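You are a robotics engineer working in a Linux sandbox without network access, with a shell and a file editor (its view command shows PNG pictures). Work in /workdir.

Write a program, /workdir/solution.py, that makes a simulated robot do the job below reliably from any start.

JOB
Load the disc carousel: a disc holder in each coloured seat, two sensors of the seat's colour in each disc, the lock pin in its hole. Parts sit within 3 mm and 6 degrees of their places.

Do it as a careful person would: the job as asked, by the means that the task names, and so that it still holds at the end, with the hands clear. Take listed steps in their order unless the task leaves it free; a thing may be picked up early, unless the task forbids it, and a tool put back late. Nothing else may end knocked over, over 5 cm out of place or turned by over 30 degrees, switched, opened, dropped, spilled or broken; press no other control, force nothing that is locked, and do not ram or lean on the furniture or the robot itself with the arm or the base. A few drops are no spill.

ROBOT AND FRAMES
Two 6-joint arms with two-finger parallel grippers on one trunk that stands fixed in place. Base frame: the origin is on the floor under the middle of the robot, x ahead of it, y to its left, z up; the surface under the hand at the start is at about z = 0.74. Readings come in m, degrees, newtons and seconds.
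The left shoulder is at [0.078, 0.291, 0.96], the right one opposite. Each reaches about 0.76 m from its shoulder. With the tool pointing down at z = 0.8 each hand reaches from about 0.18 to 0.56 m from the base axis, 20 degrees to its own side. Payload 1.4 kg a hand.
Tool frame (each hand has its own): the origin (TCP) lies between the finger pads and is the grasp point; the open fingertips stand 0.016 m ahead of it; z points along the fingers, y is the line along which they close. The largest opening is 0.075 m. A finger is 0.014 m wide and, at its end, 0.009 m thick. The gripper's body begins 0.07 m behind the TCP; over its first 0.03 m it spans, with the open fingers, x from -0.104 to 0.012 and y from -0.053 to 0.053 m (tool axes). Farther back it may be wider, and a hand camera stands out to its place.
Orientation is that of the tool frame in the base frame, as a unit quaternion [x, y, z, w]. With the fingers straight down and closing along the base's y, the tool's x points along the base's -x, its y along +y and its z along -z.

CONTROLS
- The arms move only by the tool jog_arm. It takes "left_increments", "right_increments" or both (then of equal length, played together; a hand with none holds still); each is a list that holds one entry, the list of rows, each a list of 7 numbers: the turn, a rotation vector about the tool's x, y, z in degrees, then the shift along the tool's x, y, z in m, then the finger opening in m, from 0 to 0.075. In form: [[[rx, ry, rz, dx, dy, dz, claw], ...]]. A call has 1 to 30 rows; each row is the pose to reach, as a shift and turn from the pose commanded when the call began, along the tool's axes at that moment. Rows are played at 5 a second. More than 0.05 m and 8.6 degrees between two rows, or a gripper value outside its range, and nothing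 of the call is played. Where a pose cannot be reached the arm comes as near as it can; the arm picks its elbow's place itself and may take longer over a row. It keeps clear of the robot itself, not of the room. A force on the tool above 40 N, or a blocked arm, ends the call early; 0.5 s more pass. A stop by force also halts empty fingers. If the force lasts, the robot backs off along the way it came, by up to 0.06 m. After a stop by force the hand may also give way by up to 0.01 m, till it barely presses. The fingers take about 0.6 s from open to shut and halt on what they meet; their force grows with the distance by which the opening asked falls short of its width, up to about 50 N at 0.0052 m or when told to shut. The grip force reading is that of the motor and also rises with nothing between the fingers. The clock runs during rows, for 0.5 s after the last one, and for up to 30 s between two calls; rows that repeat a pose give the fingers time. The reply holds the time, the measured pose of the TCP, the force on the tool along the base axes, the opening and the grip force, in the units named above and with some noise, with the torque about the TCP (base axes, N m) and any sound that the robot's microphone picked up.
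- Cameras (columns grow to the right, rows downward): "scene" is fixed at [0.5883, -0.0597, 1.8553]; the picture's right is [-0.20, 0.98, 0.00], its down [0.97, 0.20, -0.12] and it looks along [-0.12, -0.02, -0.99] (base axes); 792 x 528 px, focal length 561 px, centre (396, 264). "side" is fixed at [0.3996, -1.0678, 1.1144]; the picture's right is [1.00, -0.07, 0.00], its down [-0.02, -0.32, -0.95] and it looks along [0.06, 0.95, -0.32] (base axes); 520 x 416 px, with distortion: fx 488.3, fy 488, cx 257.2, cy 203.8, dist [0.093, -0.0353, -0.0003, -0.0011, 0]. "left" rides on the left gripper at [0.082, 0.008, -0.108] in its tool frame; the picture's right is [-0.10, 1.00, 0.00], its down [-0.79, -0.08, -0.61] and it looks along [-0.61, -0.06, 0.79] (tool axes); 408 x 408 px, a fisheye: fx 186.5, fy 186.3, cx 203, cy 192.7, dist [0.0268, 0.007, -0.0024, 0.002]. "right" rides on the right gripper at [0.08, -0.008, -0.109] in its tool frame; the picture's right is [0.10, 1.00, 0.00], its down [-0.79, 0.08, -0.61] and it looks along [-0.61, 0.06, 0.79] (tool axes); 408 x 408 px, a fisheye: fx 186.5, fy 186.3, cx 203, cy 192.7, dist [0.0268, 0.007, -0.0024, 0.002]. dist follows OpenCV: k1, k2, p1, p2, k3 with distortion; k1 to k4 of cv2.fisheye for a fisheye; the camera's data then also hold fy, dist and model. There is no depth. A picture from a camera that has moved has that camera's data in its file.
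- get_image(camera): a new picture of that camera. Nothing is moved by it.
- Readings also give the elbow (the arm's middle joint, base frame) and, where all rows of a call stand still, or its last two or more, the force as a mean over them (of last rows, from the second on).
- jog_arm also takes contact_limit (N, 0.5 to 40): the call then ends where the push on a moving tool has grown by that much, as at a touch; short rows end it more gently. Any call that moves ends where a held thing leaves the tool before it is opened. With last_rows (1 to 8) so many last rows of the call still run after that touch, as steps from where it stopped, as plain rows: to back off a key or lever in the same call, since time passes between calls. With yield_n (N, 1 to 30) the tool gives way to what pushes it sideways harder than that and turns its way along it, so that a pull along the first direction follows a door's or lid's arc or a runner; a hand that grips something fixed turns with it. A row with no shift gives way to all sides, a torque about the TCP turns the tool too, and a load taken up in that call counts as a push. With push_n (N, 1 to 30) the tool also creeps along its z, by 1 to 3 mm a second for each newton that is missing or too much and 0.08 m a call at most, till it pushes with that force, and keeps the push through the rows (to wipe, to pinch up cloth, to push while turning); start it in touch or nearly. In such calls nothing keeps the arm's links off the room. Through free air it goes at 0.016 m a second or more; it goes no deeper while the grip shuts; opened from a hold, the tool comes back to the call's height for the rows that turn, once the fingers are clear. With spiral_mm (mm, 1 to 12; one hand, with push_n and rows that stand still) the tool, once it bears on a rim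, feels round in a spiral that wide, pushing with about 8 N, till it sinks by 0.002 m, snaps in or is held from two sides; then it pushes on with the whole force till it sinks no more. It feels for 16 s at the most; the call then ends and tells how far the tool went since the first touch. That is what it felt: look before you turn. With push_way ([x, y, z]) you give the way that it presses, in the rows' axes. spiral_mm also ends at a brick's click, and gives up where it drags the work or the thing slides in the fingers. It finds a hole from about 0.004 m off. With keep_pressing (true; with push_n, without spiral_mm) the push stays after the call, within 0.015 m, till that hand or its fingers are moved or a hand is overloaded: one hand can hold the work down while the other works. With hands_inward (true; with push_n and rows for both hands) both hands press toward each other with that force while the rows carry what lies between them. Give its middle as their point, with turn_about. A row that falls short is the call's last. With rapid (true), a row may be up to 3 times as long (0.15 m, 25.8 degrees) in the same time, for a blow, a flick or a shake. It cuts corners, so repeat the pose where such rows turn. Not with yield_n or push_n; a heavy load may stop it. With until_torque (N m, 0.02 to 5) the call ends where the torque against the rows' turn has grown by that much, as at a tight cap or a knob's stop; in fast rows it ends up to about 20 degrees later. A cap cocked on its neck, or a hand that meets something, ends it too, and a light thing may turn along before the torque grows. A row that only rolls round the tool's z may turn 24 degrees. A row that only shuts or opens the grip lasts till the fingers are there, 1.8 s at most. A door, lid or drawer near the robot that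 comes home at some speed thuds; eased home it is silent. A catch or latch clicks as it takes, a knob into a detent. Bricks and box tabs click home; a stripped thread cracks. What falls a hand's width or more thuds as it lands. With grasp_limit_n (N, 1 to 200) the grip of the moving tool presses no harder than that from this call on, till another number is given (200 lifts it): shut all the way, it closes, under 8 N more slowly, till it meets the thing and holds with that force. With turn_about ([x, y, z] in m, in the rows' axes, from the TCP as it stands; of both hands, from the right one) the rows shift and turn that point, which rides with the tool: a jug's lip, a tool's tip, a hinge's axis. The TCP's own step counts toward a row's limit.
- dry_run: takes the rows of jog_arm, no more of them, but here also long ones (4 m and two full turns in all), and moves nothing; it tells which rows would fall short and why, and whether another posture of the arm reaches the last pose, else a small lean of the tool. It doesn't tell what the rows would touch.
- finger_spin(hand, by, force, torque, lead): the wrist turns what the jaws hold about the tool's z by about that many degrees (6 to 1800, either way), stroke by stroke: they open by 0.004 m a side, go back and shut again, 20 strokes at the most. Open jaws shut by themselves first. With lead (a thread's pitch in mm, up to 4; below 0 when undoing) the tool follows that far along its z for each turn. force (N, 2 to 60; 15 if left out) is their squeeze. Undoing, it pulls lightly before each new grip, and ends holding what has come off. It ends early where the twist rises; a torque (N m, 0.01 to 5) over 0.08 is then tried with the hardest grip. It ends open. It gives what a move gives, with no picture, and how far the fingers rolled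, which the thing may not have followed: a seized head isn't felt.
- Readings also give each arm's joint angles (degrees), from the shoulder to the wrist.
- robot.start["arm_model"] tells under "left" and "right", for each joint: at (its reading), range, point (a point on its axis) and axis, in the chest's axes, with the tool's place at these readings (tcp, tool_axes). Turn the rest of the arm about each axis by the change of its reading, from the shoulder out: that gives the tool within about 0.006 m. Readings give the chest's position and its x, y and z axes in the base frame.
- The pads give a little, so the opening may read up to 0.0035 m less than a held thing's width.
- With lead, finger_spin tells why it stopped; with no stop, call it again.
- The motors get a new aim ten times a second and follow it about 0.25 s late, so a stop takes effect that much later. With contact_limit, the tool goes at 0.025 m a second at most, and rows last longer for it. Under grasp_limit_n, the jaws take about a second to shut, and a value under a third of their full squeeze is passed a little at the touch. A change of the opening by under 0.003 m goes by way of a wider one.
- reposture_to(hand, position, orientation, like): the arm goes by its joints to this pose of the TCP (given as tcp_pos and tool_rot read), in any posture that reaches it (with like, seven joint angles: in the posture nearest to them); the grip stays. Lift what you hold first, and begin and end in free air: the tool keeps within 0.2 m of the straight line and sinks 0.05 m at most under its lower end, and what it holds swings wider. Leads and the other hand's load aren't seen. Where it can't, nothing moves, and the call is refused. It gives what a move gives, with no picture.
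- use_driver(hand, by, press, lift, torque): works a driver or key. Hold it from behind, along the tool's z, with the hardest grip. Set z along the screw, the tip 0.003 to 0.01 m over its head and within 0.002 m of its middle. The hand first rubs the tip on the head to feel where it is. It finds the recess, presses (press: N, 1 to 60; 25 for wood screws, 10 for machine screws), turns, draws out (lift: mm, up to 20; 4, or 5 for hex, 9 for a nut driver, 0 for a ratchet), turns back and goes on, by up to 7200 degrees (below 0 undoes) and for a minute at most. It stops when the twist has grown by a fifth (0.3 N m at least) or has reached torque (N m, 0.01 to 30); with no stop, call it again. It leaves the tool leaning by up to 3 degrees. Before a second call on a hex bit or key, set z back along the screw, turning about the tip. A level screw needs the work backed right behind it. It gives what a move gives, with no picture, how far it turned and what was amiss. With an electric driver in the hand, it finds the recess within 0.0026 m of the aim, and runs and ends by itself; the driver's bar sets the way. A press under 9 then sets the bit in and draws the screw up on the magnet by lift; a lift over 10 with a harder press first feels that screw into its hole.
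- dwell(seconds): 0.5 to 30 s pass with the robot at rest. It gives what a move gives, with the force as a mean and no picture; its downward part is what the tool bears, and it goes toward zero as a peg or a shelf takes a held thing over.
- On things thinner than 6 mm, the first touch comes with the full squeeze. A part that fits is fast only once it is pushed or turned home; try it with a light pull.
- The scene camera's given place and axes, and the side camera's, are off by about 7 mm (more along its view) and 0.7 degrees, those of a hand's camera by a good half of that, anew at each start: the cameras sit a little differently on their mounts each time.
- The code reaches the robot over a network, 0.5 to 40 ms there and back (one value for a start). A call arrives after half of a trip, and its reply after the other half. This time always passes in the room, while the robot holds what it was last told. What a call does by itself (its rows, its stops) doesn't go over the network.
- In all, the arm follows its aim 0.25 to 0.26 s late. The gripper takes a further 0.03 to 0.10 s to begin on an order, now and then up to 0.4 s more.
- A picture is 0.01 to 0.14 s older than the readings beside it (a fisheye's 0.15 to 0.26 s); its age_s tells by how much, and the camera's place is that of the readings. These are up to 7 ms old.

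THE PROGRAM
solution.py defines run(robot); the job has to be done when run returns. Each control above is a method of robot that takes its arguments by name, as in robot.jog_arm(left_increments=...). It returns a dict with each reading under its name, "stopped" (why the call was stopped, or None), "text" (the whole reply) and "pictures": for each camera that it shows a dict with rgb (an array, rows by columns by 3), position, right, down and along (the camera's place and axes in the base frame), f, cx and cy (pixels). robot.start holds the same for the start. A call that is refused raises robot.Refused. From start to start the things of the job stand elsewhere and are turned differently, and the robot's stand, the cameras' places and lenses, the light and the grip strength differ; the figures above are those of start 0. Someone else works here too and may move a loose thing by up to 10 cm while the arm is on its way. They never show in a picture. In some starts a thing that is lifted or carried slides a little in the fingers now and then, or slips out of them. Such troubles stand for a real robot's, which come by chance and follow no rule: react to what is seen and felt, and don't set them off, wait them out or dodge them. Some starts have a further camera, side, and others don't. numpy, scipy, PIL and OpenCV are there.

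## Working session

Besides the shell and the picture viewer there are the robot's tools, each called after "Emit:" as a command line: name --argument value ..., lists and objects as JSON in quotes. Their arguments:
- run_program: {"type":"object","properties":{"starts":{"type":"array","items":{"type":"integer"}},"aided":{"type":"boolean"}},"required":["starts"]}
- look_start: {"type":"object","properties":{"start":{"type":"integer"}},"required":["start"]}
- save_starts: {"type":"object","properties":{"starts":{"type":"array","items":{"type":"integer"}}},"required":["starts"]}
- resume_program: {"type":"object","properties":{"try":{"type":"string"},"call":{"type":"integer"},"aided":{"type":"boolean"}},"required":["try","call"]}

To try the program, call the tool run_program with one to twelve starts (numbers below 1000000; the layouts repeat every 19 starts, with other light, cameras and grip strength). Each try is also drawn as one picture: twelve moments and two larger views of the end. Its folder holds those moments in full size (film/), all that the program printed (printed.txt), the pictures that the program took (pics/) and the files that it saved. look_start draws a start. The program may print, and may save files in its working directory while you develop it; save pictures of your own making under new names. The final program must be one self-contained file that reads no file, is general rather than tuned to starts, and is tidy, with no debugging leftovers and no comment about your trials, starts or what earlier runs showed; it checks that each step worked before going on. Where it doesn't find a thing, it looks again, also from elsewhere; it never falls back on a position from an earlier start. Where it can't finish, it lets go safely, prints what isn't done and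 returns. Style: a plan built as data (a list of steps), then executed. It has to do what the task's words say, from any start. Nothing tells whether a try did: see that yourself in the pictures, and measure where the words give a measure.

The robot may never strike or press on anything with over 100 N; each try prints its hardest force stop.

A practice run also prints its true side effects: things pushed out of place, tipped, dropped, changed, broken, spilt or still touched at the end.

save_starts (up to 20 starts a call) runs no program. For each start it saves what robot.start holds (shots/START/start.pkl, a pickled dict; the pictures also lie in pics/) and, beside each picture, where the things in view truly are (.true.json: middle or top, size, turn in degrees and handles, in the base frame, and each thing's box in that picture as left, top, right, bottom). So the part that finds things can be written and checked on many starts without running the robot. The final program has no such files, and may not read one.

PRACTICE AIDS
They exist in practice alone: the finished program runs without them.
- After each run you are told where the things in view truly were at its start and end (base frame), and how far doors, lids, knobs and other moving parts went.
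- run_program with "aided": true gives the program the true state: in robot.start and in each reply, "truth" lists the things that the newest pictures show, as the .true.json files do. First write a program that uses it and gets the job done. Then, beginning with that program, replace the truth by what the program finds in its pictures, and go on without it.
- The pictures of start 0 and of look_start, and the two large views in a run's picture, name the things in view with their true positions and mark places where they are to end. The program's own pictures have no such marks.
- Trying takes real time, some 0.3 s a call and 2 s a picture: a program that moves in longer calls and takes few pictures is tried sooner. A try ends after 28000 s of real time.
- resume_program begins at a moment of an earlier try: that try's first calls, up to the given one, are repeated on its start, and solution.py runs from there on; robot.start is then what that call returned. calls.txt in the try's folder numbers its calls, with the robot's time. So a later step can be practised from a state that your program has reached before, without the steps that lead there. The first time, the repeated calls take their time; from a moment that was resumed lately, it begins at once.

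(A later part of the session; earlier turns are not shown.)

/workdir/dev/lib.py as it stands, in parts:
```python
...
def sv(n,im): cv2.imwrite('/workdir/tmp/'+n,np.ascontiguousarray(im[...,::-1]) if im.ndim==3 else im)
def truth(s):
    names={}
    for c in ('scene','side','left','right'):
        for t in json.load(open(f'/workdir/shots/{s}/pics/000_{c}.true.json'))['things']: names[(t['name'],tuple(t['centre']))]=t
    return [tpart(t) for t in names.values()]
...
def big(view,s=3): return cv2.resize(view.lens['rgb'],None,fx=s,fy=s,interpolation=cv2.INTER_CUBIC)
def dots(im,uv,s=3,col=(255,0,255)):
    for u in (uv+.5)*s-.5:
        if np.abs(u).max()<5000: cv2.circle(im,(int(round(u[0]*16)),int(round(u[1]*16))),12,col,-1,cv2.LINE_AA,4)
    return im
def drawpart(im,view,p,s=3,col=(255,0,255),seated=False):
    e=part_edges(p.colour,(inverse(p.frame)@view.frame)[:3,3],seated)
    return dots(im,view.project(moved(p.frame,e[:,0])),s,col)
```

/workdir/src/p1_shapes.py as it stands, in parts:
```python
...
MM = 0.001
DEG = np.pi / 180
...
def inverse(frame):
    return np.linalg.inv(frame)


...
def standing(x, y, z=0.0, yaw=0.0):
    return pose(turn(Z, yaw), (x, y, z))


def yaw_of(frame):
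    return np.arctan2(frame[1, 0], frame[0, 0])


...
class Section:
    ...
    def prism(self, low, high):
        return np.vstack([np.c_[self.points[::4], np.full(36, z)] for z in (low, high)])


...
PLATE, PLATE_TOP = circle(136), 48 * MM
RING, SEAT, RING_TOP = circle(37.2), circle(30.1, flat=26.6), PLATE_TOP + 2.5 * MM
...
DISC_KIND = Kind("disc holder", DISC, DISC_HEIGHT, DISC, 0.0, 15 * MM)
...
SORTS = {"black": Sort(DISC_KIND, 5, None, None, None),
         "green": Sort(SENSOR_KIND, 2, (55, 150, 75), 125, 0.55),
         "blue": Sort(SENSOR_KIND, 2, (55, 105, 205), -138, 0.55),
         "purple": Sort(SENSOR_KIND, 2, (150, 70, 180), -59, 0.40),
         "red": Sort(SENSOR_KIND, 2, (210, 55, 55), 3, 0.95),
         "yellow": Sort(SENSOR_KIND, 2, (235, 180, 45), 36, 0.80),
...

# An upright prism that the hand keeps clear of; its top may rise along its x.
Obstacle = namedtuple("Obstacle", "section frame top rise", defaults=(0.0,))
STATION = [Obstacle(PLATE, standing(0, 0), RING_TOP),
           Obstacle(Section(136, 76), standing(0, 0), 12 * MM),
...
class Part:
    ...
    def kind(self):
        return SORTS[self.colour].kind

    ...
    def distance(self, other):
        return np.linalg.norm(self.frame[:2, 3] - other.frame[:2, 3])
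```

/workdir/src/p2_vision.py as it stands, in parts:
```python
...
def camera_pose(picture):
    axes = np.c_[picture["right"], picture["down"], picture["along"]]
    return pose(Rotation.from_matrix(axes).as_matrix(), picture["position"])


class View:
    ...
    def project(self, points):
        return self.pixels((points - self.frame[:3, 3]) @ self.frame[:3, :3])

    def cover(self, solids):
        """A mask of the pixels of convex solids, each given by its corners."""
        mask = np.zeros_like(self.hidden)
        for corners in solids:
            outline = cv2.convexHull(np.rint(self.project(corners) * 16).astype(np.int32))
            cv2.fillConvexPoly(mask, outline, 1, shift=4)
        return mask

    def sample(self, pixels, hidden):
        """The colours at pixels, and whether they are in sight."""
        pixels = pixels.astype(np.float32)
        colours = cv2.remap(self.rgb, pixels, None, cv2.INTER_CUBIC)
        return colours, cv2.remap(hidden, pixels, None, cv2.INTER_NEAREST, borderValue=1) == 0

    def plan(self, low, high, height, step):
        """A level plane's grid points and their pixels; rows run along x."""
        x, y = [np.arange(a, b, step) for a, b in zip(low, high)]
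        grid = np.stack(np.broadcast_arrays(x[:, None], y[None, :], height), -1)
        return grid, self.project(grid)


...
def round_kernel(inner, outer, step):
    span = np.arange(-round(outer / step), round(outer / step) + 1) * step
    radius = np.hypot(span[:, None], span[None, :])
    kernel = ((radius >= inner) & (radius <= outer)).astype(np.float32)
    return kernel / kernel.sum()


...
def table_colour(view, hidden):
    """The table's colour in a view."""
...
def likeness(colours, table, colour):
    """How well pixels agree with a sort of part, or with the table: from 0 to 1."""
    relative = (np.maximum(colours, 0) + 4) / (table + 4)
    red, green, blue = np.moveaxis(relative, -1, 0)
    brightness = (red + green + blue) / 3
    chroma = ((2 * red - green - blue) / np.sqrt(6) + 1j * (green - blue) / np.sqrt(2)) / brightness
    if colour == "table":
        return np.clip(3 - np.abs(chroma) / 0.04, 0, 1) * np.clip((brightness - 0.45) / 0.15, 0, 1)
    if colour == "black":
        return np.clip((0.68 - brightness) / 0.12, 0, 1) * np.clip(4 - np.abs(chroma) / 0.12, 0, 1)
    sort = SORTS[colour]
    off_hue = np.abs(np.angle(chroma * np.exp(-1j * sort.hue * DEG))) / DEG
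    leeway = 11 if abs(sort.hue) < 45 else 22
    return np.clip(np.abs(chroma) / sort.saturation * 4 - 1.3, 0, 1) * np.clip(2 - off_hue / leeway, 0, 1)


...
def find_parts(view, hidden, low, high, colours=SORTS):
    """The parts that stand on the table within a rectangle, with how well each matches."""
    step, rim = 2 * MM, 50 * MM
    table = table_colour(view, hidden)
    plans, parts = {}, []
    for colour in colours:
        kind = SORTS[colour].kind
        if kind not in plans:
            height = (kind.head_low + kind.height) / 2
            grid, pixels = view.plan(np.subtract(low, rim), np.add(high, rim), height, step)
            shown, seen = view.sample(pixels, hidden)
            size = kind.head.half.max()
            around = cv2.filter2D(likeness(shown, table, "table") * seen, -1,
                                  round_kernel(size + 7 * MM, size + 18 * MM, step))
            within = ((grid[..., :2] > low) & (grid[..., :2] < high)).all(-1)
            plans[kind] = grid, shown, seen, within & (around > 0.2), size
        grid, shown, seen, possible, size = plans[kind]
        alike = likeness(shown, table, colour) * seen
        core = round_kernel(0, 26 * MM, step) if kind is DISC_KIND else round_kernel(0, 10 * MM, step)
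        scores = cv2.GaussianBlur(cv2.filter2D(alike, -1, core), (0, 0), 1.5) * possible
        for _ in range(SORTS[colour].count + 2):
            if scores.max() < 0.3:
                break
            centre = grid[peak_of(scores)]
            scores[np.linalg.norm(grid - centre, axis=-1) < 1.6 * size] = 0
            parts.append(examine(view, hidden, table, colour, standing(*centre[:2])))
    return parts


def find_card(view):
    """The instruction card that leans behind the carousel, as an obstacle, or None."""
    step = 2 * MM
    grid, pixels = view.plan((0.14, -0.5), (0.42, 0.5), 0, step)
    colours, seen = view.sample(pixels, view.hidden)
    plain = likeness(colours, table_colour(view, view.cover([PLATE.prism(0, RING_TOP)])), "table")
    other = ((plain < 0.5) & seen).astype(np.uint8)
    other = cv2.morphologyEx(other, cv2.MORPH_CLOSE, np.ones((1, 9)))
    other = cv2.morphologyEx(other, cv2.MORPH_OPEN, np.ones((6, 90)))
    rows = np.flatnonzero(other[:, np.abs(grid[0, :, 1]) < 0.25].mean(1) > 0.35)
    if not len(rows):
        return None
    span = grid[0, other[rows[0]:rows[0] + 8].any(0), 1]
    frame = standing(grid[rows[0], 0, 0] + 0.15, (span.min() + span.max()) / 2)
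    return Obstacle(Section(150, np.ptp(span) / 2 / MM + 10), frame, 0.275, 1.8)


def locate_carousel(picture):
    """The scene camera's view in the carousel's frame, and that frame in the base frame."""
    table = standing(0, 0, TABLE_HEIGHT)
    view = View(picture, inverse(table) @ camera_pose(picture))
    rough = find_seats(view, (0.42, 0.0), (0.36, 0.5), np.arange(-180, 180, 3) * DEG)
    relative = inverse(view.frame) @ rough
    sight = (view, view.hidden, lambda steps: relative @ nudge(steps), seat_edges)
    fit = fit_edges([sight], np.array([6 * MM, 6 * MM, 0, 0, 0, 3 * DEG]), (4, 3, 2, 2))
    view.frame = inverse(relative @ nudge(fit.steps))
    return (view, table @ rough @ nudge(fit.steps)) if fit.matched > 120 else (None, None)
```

View /workdir/tmp/a.png

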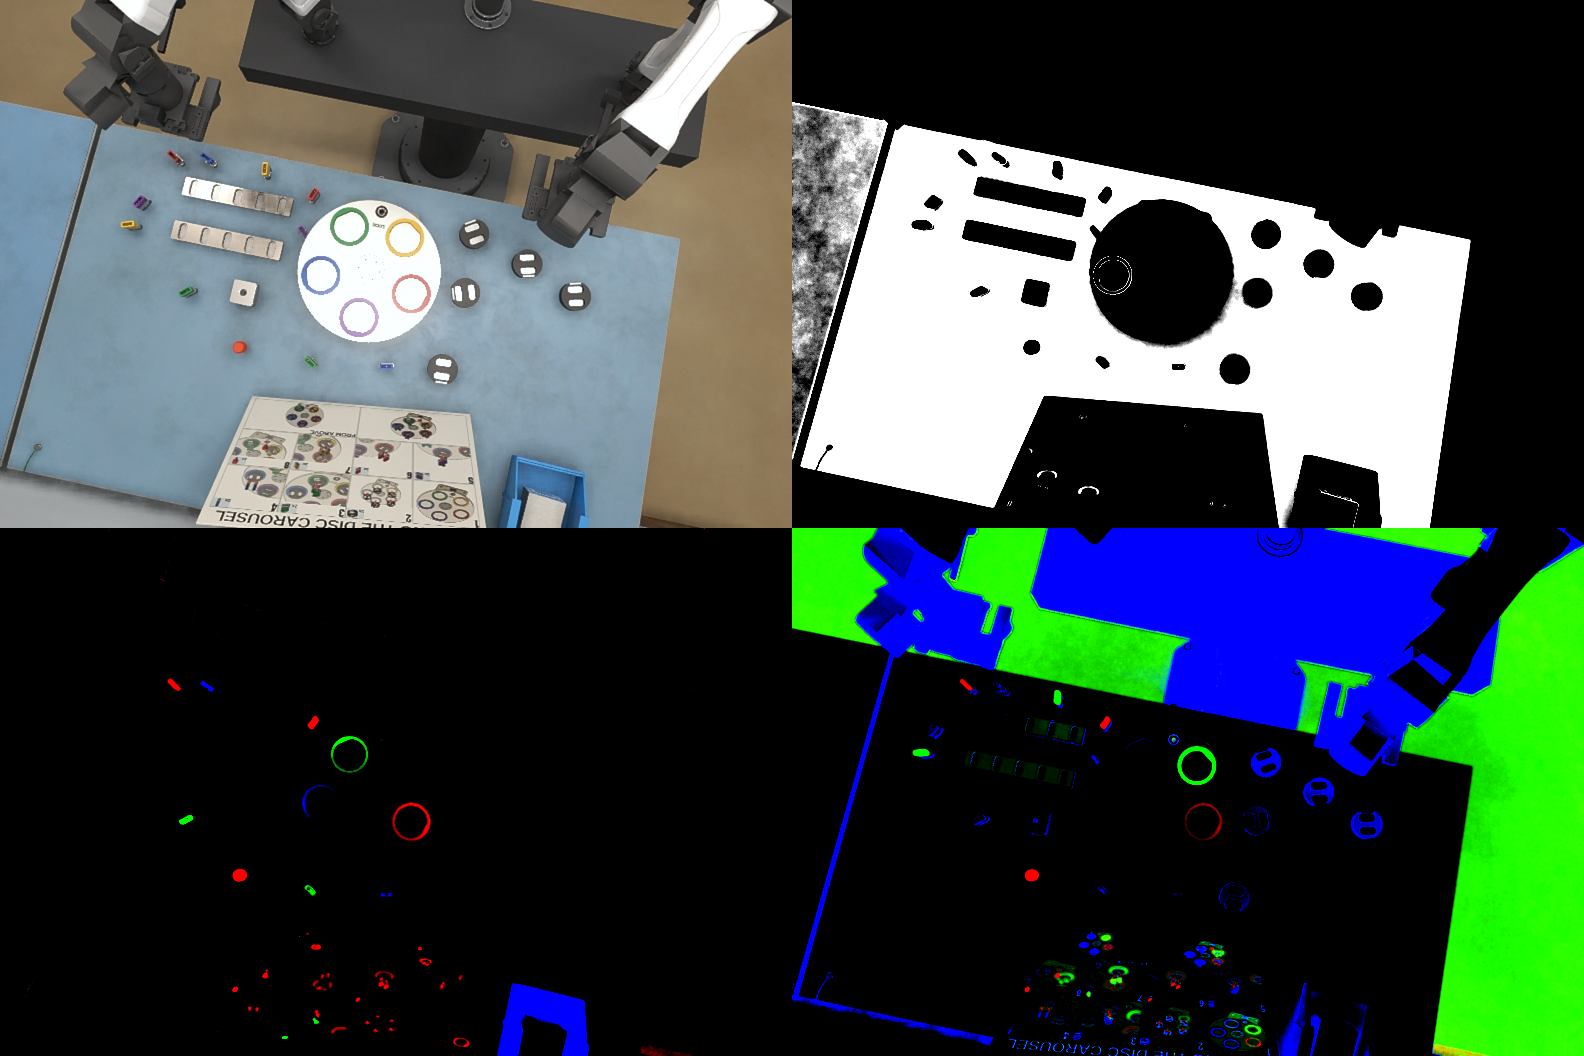

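```bash
cd /workdir; cat > dev/t0.py <<'E'
from lib import *
st=pickle.load(open(f'shots/0/start.pkl','rb'))
view,C=locate_carousel(st['pictures']['scene'])
hid=view.cover([PLATE.prism(0,RING_TOP)]);tb=table_colour(view,hid)
P=find_parts(view,hid,(-0.2,-0.62),(0.3,0.62))
for p in P: print(p.colour,(C@p.frame)[:3,3],round(p.match,2))
print((inverse(view.frame)).round(3),inverse(camera_pose(view.lens))@C)
im=big(view,2)
for p in P: drawpart(im,view,p,2)
sv('a.png',im)
E
python3 dev/t0.py
```

```text
black [0.2902 0.1752 0.74  ] 0.3
black [0.3234 0.2052 0.74  ] 0.31
black [ 0.2795 -0.7299  0.74  ] 0.32
black [0.2848 0.0367 0.74  ] 0.16
black [ 0.2836 -0.0777  0.74  ] 0.2
black [ 0.28   -0.0173  0.74  ] 0.2
black [ 0.2863 -0.1264  0.74  ] 0.16
green [ 0.5948 -0.474   0.74  ] 0.77
green [ 0.6795 -0.2089  0.74  ] 0.58
blue [0.7837 0.2204 0.74  ] 0.13
blue [0.7839 0.2392 0.74  ] 0.09
blue [0.7847 0.2582 0.74  ] 0.08
blue [0.785 0.279 0.74 ] 0.08
purple [ 0.4402 -0.6059  0.74  ] 0.87
purple [ 0.4357 -0.2755  0.74  ] 0.7
red [ 0.6783 -0.3488  0.74  ] 0.36
red [ 0.3578 -0.273   0.74  ] 0.85
red [ 0.3376 -0.5619  0.74  ] 0.78
yellow [0.698  0.4682 0.74  ] 0.0
yellow [0.764  0.4679 0.74  ] 0.0
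yellow [0.736 0.468 0.74 ] 0.0
yellow [0.7857 0.4651 0.74  ] 0.07
orange [ 0.6776 -0.3453  0.74  ] 0.94
orange [ 0.3594 -0.2714  0.74  ] 0.33
orange [ 0.3354 -0.5565  0.74  ] 0.29
[[-0.201  0.979  0.    -0.051]
 [ 0.973  0.2   -0.118  0.017]
 [-0.116 -0.024 -0.993  1.121]
 [ 0.     0.     0.     1.   ]] [[-0.2015  0.9795  0.     -0.0514]
 [ 0.9727  0.2    -0.118   0.017 ]
 [-0.1156 -0.0238 -0.993   1.1211]
 [ 0.      0.      0.      1.    ]]
```

```bash
cd /workdir; python3 - <<'E'
import re
def sub(f,a,b):
    s=open(f).read();assert a in s,a;open(f,'w').write(s.replace(a,b))
f='src/p1_shapes.py'
sub(f,'''# An upright prism that the hand keeps clear of; its top may rise along its x.
Obstacle = namedtuple("Obstacle", "section frame top rise", defaults=(0.0,))
''','''# Upright prisms that the hands keep clear of: the carousel with its foot, racks and bin.
Obstacle = namedtuple("Obstacle", "section frame top")
''')
f='src/p2_vision.py'
s=open(f).read()
a=s.index('def find_card(view)');b=s.index('def locate_carousel')
s=s[:a]+'''def find_backdrop(view):
    """Where the free table ends behind the carousel, at the instruction card: x for each y."""
    hidden = view.cover([PLATE.prism(0, RING_TOP)])
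    grid, pixels = view.plan((0.14, -0.7), (0.5, 0.7), 0, 2 * MM)
    colours, seen = view.sample(pixels, hidden)
    other = seen & (likeness(colours, table_colour(view, hidden), "table") < 0.5)
    other = ndimage.binary_opening(ndimage.binary_closing(other, np.ones((3, 3))), np.ones((10, 45)))
    other[-1] = True
    ends = grid[other.argmax(0), 0, 0]
    middle = np.abs(grid[0, :, 1]) < 0.35
    return grid[0, middle, 1], ndimage.minimum_filter1d(ends, 11)[middle]


'''+s[b:]
open(f,'w').write(s)
sub(f,'''    if colour == "table":
        return np.clip(3 - np.abs(chroma) / 0.04, 0, 1) * np.clip((brightness - 0.45) / 0.15, 0, 1)
    if colour == "black":
        return np.clip((0.68 - brightness) / 0.12, 0, 1) * np.clip(4 - np.abs(chroma) / 0.12, 0, 1)
''','''    if colour in ("table", "black"):
        plain = np.clip(3 - np.abs(chroma) / 0.04, 0, 1) * np.clip((brightness - 0.4) / 0.15, 0, 1)
        dark = np.clip((0.9 - brightness) / 0.12, 0, 1) * np.clip(5 - np.abs(chroma) / 0.1, 0, 1)
        return plain if colour == "table" else dark * (1 - plain)
''')
sub(f,'''            size = kind.head.half.max()
            around = cv2.filter2D(likeness(shown, table, "table") * seen, -1,
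                                  round_kernel(size + 7 * MM, size + 18 * MM, step))
            within = ((grid[..., :2] > low) & (grid[..., :2] < high)).all(-1)
            plans[kind] = grid, shown, seen, within & (around > 0.2), size
        grid, shown, seen, possible, size = plans[kind]
        alike = likeness(shown, table, colour) * seen
        core = round_kernel(0, 26 * MM, step) if kind is DISC_KIND else round_kernel(0, 10 * MM, step)
        scores = cv2.GaussianBlur(cv2.filter2D(alike, -1, core), (0, 0), 1.5) * possible
        for _ in range(SORTS[colour].count + 2):
            if scores.max() < 0.3:
                break
''','''            size = kind.head.half.max()
            around = round_kernel(size + 6 * MM, size + 16 * MM, step)
            on_table = cv2.filter2D(likeness(shown, table, "table") * seen, -1, around) > 0.2
            within = ((grid[..., :2] > low) & (grid[..., :2] < high)).all(-1)
            plans[kind] = grid, shown, seen, within & on_table, size, around
        grid, shown, seen, possible, size, around = plans[kind]
        alike = likeness(shown, table, colour) * seen
        scores = cv2.filter2D(alike, -1, round_kernel(0, size, step)) - cv2.filter2D(alike, -1, around)
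        scores = cv2.GaussianBlur(scores, (0, 0), 1.5) * possible
        for _ in range(SORTS[colour].count + 2):
            if scores.max() < 0.25:
                break
''')
E
cat > dev/t1.py <<'E'
from lib import *
out=[];ims=[]
for s in range(19):
    st=pickle.load(open(f'shots/{s}/start.pkl','rb'));t=time.time()
    view,C=locate_carousel(st['pictures']['scene']);t1=time.time()
    by,bx=find_backdrop(view)
    hid=view.cover([PLATE.prism(0,RING_TOP)])
    P=find_parts(view,hid,(-0.2,-0.62),(0.3,0.62));t2=time.time()
    T=truth(s)
    d=[(C@p.frame)[:2,3]-q.frame[:2,3] for p in P if p.match>0.5 for q in T if q.colour==p.colour and np.linalg.norm((C@p.frame)[:2,3]-q.frame[:2,3])<0.035]
    C=standing(*(C[:2,3]-np.median(d,0)),0.74)
    for p in T: p.frame=inverse(C)@p.frame
    good=[];bad=[];seen=set();ye=[]
    for p in P:
        m=[q for q in T if q.colour==p.colour and q.distance(p)<0.015]
        if m:
            good.append(p.match);seen.add(m[0])
            if p.colour!='orange': ye.append((p.colour[:3],int(((yaw_of(p.frame)-yaw_of(m[0].frame))/DEG)%(360 if p.colour=='black' else 180))))
        else: bad.append((p.colour,float(round(p.match,2)),p.frame[:2,3].round(2).tolist()))
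    print(s,C[:2,3].round(3),'t',round(t1-t,1),round(t2-t1,1),'card',bx.min().round(3),'good',np.sort(good)[[0,1,2,-1]].round(2),'miss',[(q.colour,q.frame[:2,3].round(2).tolist()) for q in T if q not in seen],'\n   bad',[b for b in bad if b[1]>0.3],'\n   ',[y[1] for y in ye])
    im=big(view,2)
    for p in P: drawpart(im,view,p,2)
    dots(im,view.project(np.c_[bx,by,0*bx]),2,(255,0,0))
    sv(f's{s}.png',im);ims.append(cv2.resize(im,(495,330),interpolation=cv2.INTER_AREA))
    out.append((C,(by,bx)))
pickle.dump(out,open('tmp/car2.pkl','wb'))
sv('a.png',np.vstack([np.hstack((ims+ims)[i:i+4]) for i in range(0,20,4)]))
E
python3 dev/t1.py
```

```text
0 [ 0.48  -0.118] t 0.6 1.0 card 0.242 good [0.58 0.61 0.61 0.94] miss [('blue', [0.17, 0.07])] 
   bad [('red', 0.36, [0.19, -0.22]), ('orange', 0.33, [-0.13, -0.14])] 
    [269, 269, 269, 270, 270, 86, 91, 92, 89, 90, 91, 88, 86, 92]
1 [ 0.38 -0.02] t 0.4 0.8 card 0.248 good [0.58 0.58 0.62 0.94] miss [('green', [-0.16, 0.06]), ('black', [0.04, 0.41])] 
   bad [('black', 0.32, [0.21, 0.55]), ('black', 0.34, [0.11, 0.32]), ('red', 0.45, [0.15, -0.12]), ('orange', 0.31, [0.1, -0.15])] 
    [270, 269, 270, 270, 87, 90, 89, 85, 87, 88, 86, 94, 94]
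2 [ 0.427 -0.019] t 0.7 1.0 card 0.142 good [0.32 0.53 0.56 0.96] miss [('black', [0.01, 0.42]), ('black', [0.05, 0.2])] 
   bad [('black', 0.37, [-0.1, -0.48]), ('black', 0.38, [-0.01, -0.5]), ('red', 0.37, [-0.13, -0.11]), ('yellow', 0.33, [0.27, -0.09]), ('orange', 0.33, [0.09, -0.15])] 
    [269, 270, 111, 90, 95, 88, 88, 89, 88, 89, 88, 88, 88]
3 [ 0.381 -0.072] t 0.4 0.8 card 0.142 good [0.39 0.63 0.64 0.88] miss [('black', [0.06, 0.34]), ('orange', [0.04, -0.47])] 
   bad [('black', 0.33, [-0.02, -0.45]), ('black', 0.39, [0.07, -0.47]), ('black', 0.34, [0.07, 0.38]), ('blue', 0.35, [0.3, 0.46]), ('yellow', 0.38, [0.26, -0.18]), ('orange', 0.36, [0.1, -0.36]), ('orange', 0.37, [-0.16, -0.25])] 
    [269, 269, 261, 269, 86, 88, 90, 90, 91, 91, 89, 95, 89, 88]
4 [ 0.379 -0.17 ] t 0.7 1.1 card 0.224 good [0.49 0.56 0.59 0.91] miss [('blue', [-0.13, -0.11]), ('black', [-0.12, 0.43]), ('yellow', [-0.17, -0.29])] 
   bad [('black', 0.4, [-0.01, 0.37]), ('black', 0.32, [-0.11, 0.58]), ('black', 0.37, [-0.08, -0.28]), ('red', 0.36, [0.16, -0.1]), ('orange', 0.31, [0.16, -0.2])] 
    [270, 269, 269, 269, 83, 92, 90, 90, 92, 89, 90, 92]
5 [ 0.43  -0.119] t 0.7 1.1 card 0.226 good [0.35 0.51 0.56 0.95] miss [('black', [-0.17, 0.01])] 
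   bad [('black', 0.35, [-0.2, 0.38]), ('black', 0.43, [-0.12, 0.4]), ('red', 0.35, [0.15, -0.21]), ('orange', 0.4, [-0.12, 0.11]), ('orange', 0.31, [0.13, -0.41])] 
    [270, 269, 270, 174, 88, 95, 89, 88, 89, 90, 82, 91, 90, 89]
6 [ 0.381 -0.068] t 0.4 1.0 card 0.142 good [0.36 0.64 0.67 0.95] miss [('black', [0.12, 0.31])] 
   bad [('black', 0.31, [0.03, -0.44]), ('black', 0.39, [0.12, -0.47]), ('black', 0.34, [0.25, 0.41]), ('red', 0.5, [0.16, -0.13]), ('yellow', 0.32, [0.21, -0.02]), ('orange', 0.31, [-0.16, -0.18])] 
    [270, 269, 269, 266, 89, 84, 94, 90, 91, 88, 91, 90, 91, 88]
7 [ 0.381 -0.17 ] t 0.6 1.0 card 0.242 good [0.66 0.68 0.73 0.92] miss [('green', [-0.16, -0.11]), ('blue', [0.12, -0.1]), ('blue', [-0.15, -0.19]), ('purple', [-0.15, -0.35]), ('black', [0.07, 0.15])] 
   bad [('black', 0.45, [-0.08, 0.38]), ('black', 0.37, [-0.11, -0.42]), ('black', 0.4, [-0.02, -0.29]), ('red', 0.35, [0.19, -0.2]), ('yellow', 0.48, [0.29, -0.07]), ('orange', 0.34, [0.14, -0.42]), ('orange', 0.33, [0.24, 0.59])] 
    [270, 269, 270, 97, 91, 90, 89, 92, 94, 91]
8 [ 0.381 -0.071] t 0.7 1.0 card 0.142 good [0.45 0.62 0.68 0.94] miss [('red', [0.05, -0.51]), ('black', [0.06, 0.42])] 
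   bad [('black', 0.38, [-0.15, -0.61]), ('black', 0.41, [-0.11, -0.52]), ('black', 0.36, [0.22, 0.36]), ('red', 0.47, [-0.16, -0.17]), ('yellow', 0.35, [0.22, -0.02]), ('orange', 0.31, [-0.18, -0.04])] 
    [269, 270, 269, 14, 95, 88, 92, 90, 87, 88, 92, 86, 89]
9 [ 0.482 -0.022] t 0.7 1.0 card 0.186 good [0.34 0.54 0.57 0.87] miss [('black', [-0.01, 0.35])] 
   bad [('black', 0.33, [-0.16, -0.54]), ('black', 0.4, [-0.1, -0.26]), ('black', 0.32, [-0.14, 0.2]), ('red', 0.52, [-0.15, -0.43]), ('orange', 0.41, [0.21, -0.24])] 
    [269, 220, 269, 270, 95, 99, 90, 93, 89, 91, 95, 83, 96, 96]
10 [ 0.378 -0.069] t 0.8 1.1 card 0.142 good [0.64 0.7  0.72 0.94] miss [('black', [-0.03, 0.37]), ('yellow', [-0.01, -0.45])] 
   bad [('black', 0.36, [0.07, -0.45]), ('black', 0.34, [0.15, 0.3]), ('red', 0.5, [0.17, -0.21]), ('yellow', 0.43, [-0.2, 0.45]), ('yellow', 0.35, [-0.2, 0.32]), ('orange', 0.36, [0.18, -0.11])] 
    [270, 269, 270, 269, 93, 87, 90, 89, 90, 89, 90, 83, 88]
11 [0.43  0.031] t 0.6 0.8 card 0.232 good [0.71 0.73 0.74 0.96] miss [('blue', [-0.15, -0.02]), ('blue', [-0.14, -0.12]), ('yellow', [-0.05, -0.47])] 
   bad [('black', 0.42, [-0.1, 0.45]), ('red', 0.45, [0.08, -0.29]), ('yellow', 0.4, [0.05, 0.59]), ('yellow', 0.32, [0.09, 0.59]), ('orange', 0.34, [0.2, 0.59])] 
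    [269, 270, 270, 270, 269, 92, 89, 95, 95, 93, 89, 95]
12 [ 0.48  -0.018] t 0.4 0.9 card 0.142 good [0.5  0.72 0.77 0.95] miss [('black', [-0.05, 0.31])] 
   bad [('black', 0.38, [-0.2, 0.4]), ('black', 0.33, [-0.11, -0.5]), ('black', 0.39, [-0.08, 0.44]), ('red', 0.49, [0.01, -0.46])] 
    [270, 268, 270, 224, 92, 88, 90, 86, 88, 86, 90, 92, 89, 84]
13 [ 0.431 -0.066] t 0.7 1.2 card 0.142 good [0.33 0.58 0.66 0.94] miss [('black', [-0.13, 0.11]), ('black', [0.13, 0.32])] 
   bad [('black', 0.46, [-0.1, -0.38]), ('black', 0.38, [-0.1, -0.46]), ('black', 0.4, [0.01, 0.4]), ('red', 0.46, [0.19, -0.19]), ('orange', 0.33, [-0.15, -0.28])] 
    [270, 268, 269, 92, 90, 91, 88, 92, 89, 91, 90, 89, 85]
14 [ 0.43  -0.019] t 0.7 1.2 card 0.142 good [0.62 0.7  0.73 0.94] miss [('black', [-0.03, 0.33]), ('black', [0.03, 0.17])] 
   bad [('black', 0.42, [-0.04, -0.53]), ('black', 0.44, [0.11, 0.23]), ('black', 0.38, [0.02, 0.27]), ('red', 0.51, [-0.15, -0.37]), ('orange', 0.41, [0.09, -0.34]), ('orange', 0.32, [-0.1, -0.13])] 
    [270, 269, 270, 88, 89, 88, 87, 89, 91, 86, 91, 91, 87]
15 [ 0.379 -0.118] t 0.7 1.2 card 0.142 good [0.44 0.45 0.61 0.95] miss [('black', [0.19, 0.28])] 
   bad [('black', 0.36, [0.04, -0.47]), ('black', 0.36, [-0.0, -0.41]), ('red', 0.49, [0.12, -0.12]), ('yellow', 0.35, [-0.1, 0.58]), ('orange', 0.32, [-0.16, -0.26])] 
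    [269, 270, 268, 74, 89, 90, 90, 87, 92, 86, 86, 90, 91, 90]
16 [ 0.328 -0.123] t 0.8 1.0 card 0.214 good [0.59 0.64 0.69 0.93] miss [('green', [-0.13, -0.15]), ('green', [0.07, -0.31]), ('black', [0.06, 0.29]), ('blue', [0.04, -0.15]), ('red', [-0.04, -0.22]), ('black', [-0.04, 0.44]), ('yellow', [-0.16, -0.26])] 
   bad [('black', 0.42, [0.02, -0.31]), ('black', 0.37, [0.08, 0.49]), ('black', 0.34, [0.08, -0.43]), ('black', 0.38, [-0.05, -0.41]), ('red', 0.38, [-0.05, -0.48])] 
    [269, 269, 269, 89, 91, 88, 86, 91]
17 [ 0.379 -0.118] t 0.6 0.9 card 0.25 good [0.64 0.67 0.68 0.93] miss [('green', [0.12, -0.1]), ('blue', [-0.1, -0.12]), ('yellow', [-0.14, -0.32])] 
   bad [('black', 0.47, [-0.04, 0.55]), ('black', 0.34, [-0.04, -0.27]), ('red', 0.33, [0.18, -0.15]), ('orange', 0.42, [-0.16, 0.17])] 
    [269, 270, 270, 269, 268, 88, 91, 90, 90, 90, 90, 92]
18 [ 0.381 -0.12 ] t 0.5 1.1 card 0.142 good [0.61 0.62 0.62 0.93] miss [('black', [-0.17, 0.15]), ('black', [-0.03, 0.37]), ('yellow', [0.01, -0.53])] 
   bad [('black', 0.32, [-0.15, 0.39]), ('black', 0.39, [0.04, -0.4]), ('black', 0.39, [0.05, 0.28]), ('black', 0.41, [-0.05, -0.48]), ('red', 0.49, [0.15, -0.12]), ('orange', 0.42, [-0.16, -0.37])] 
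    [269, 269, 270, 85, 92, 89, 89, 88, 94, 88, 93, 87]
```

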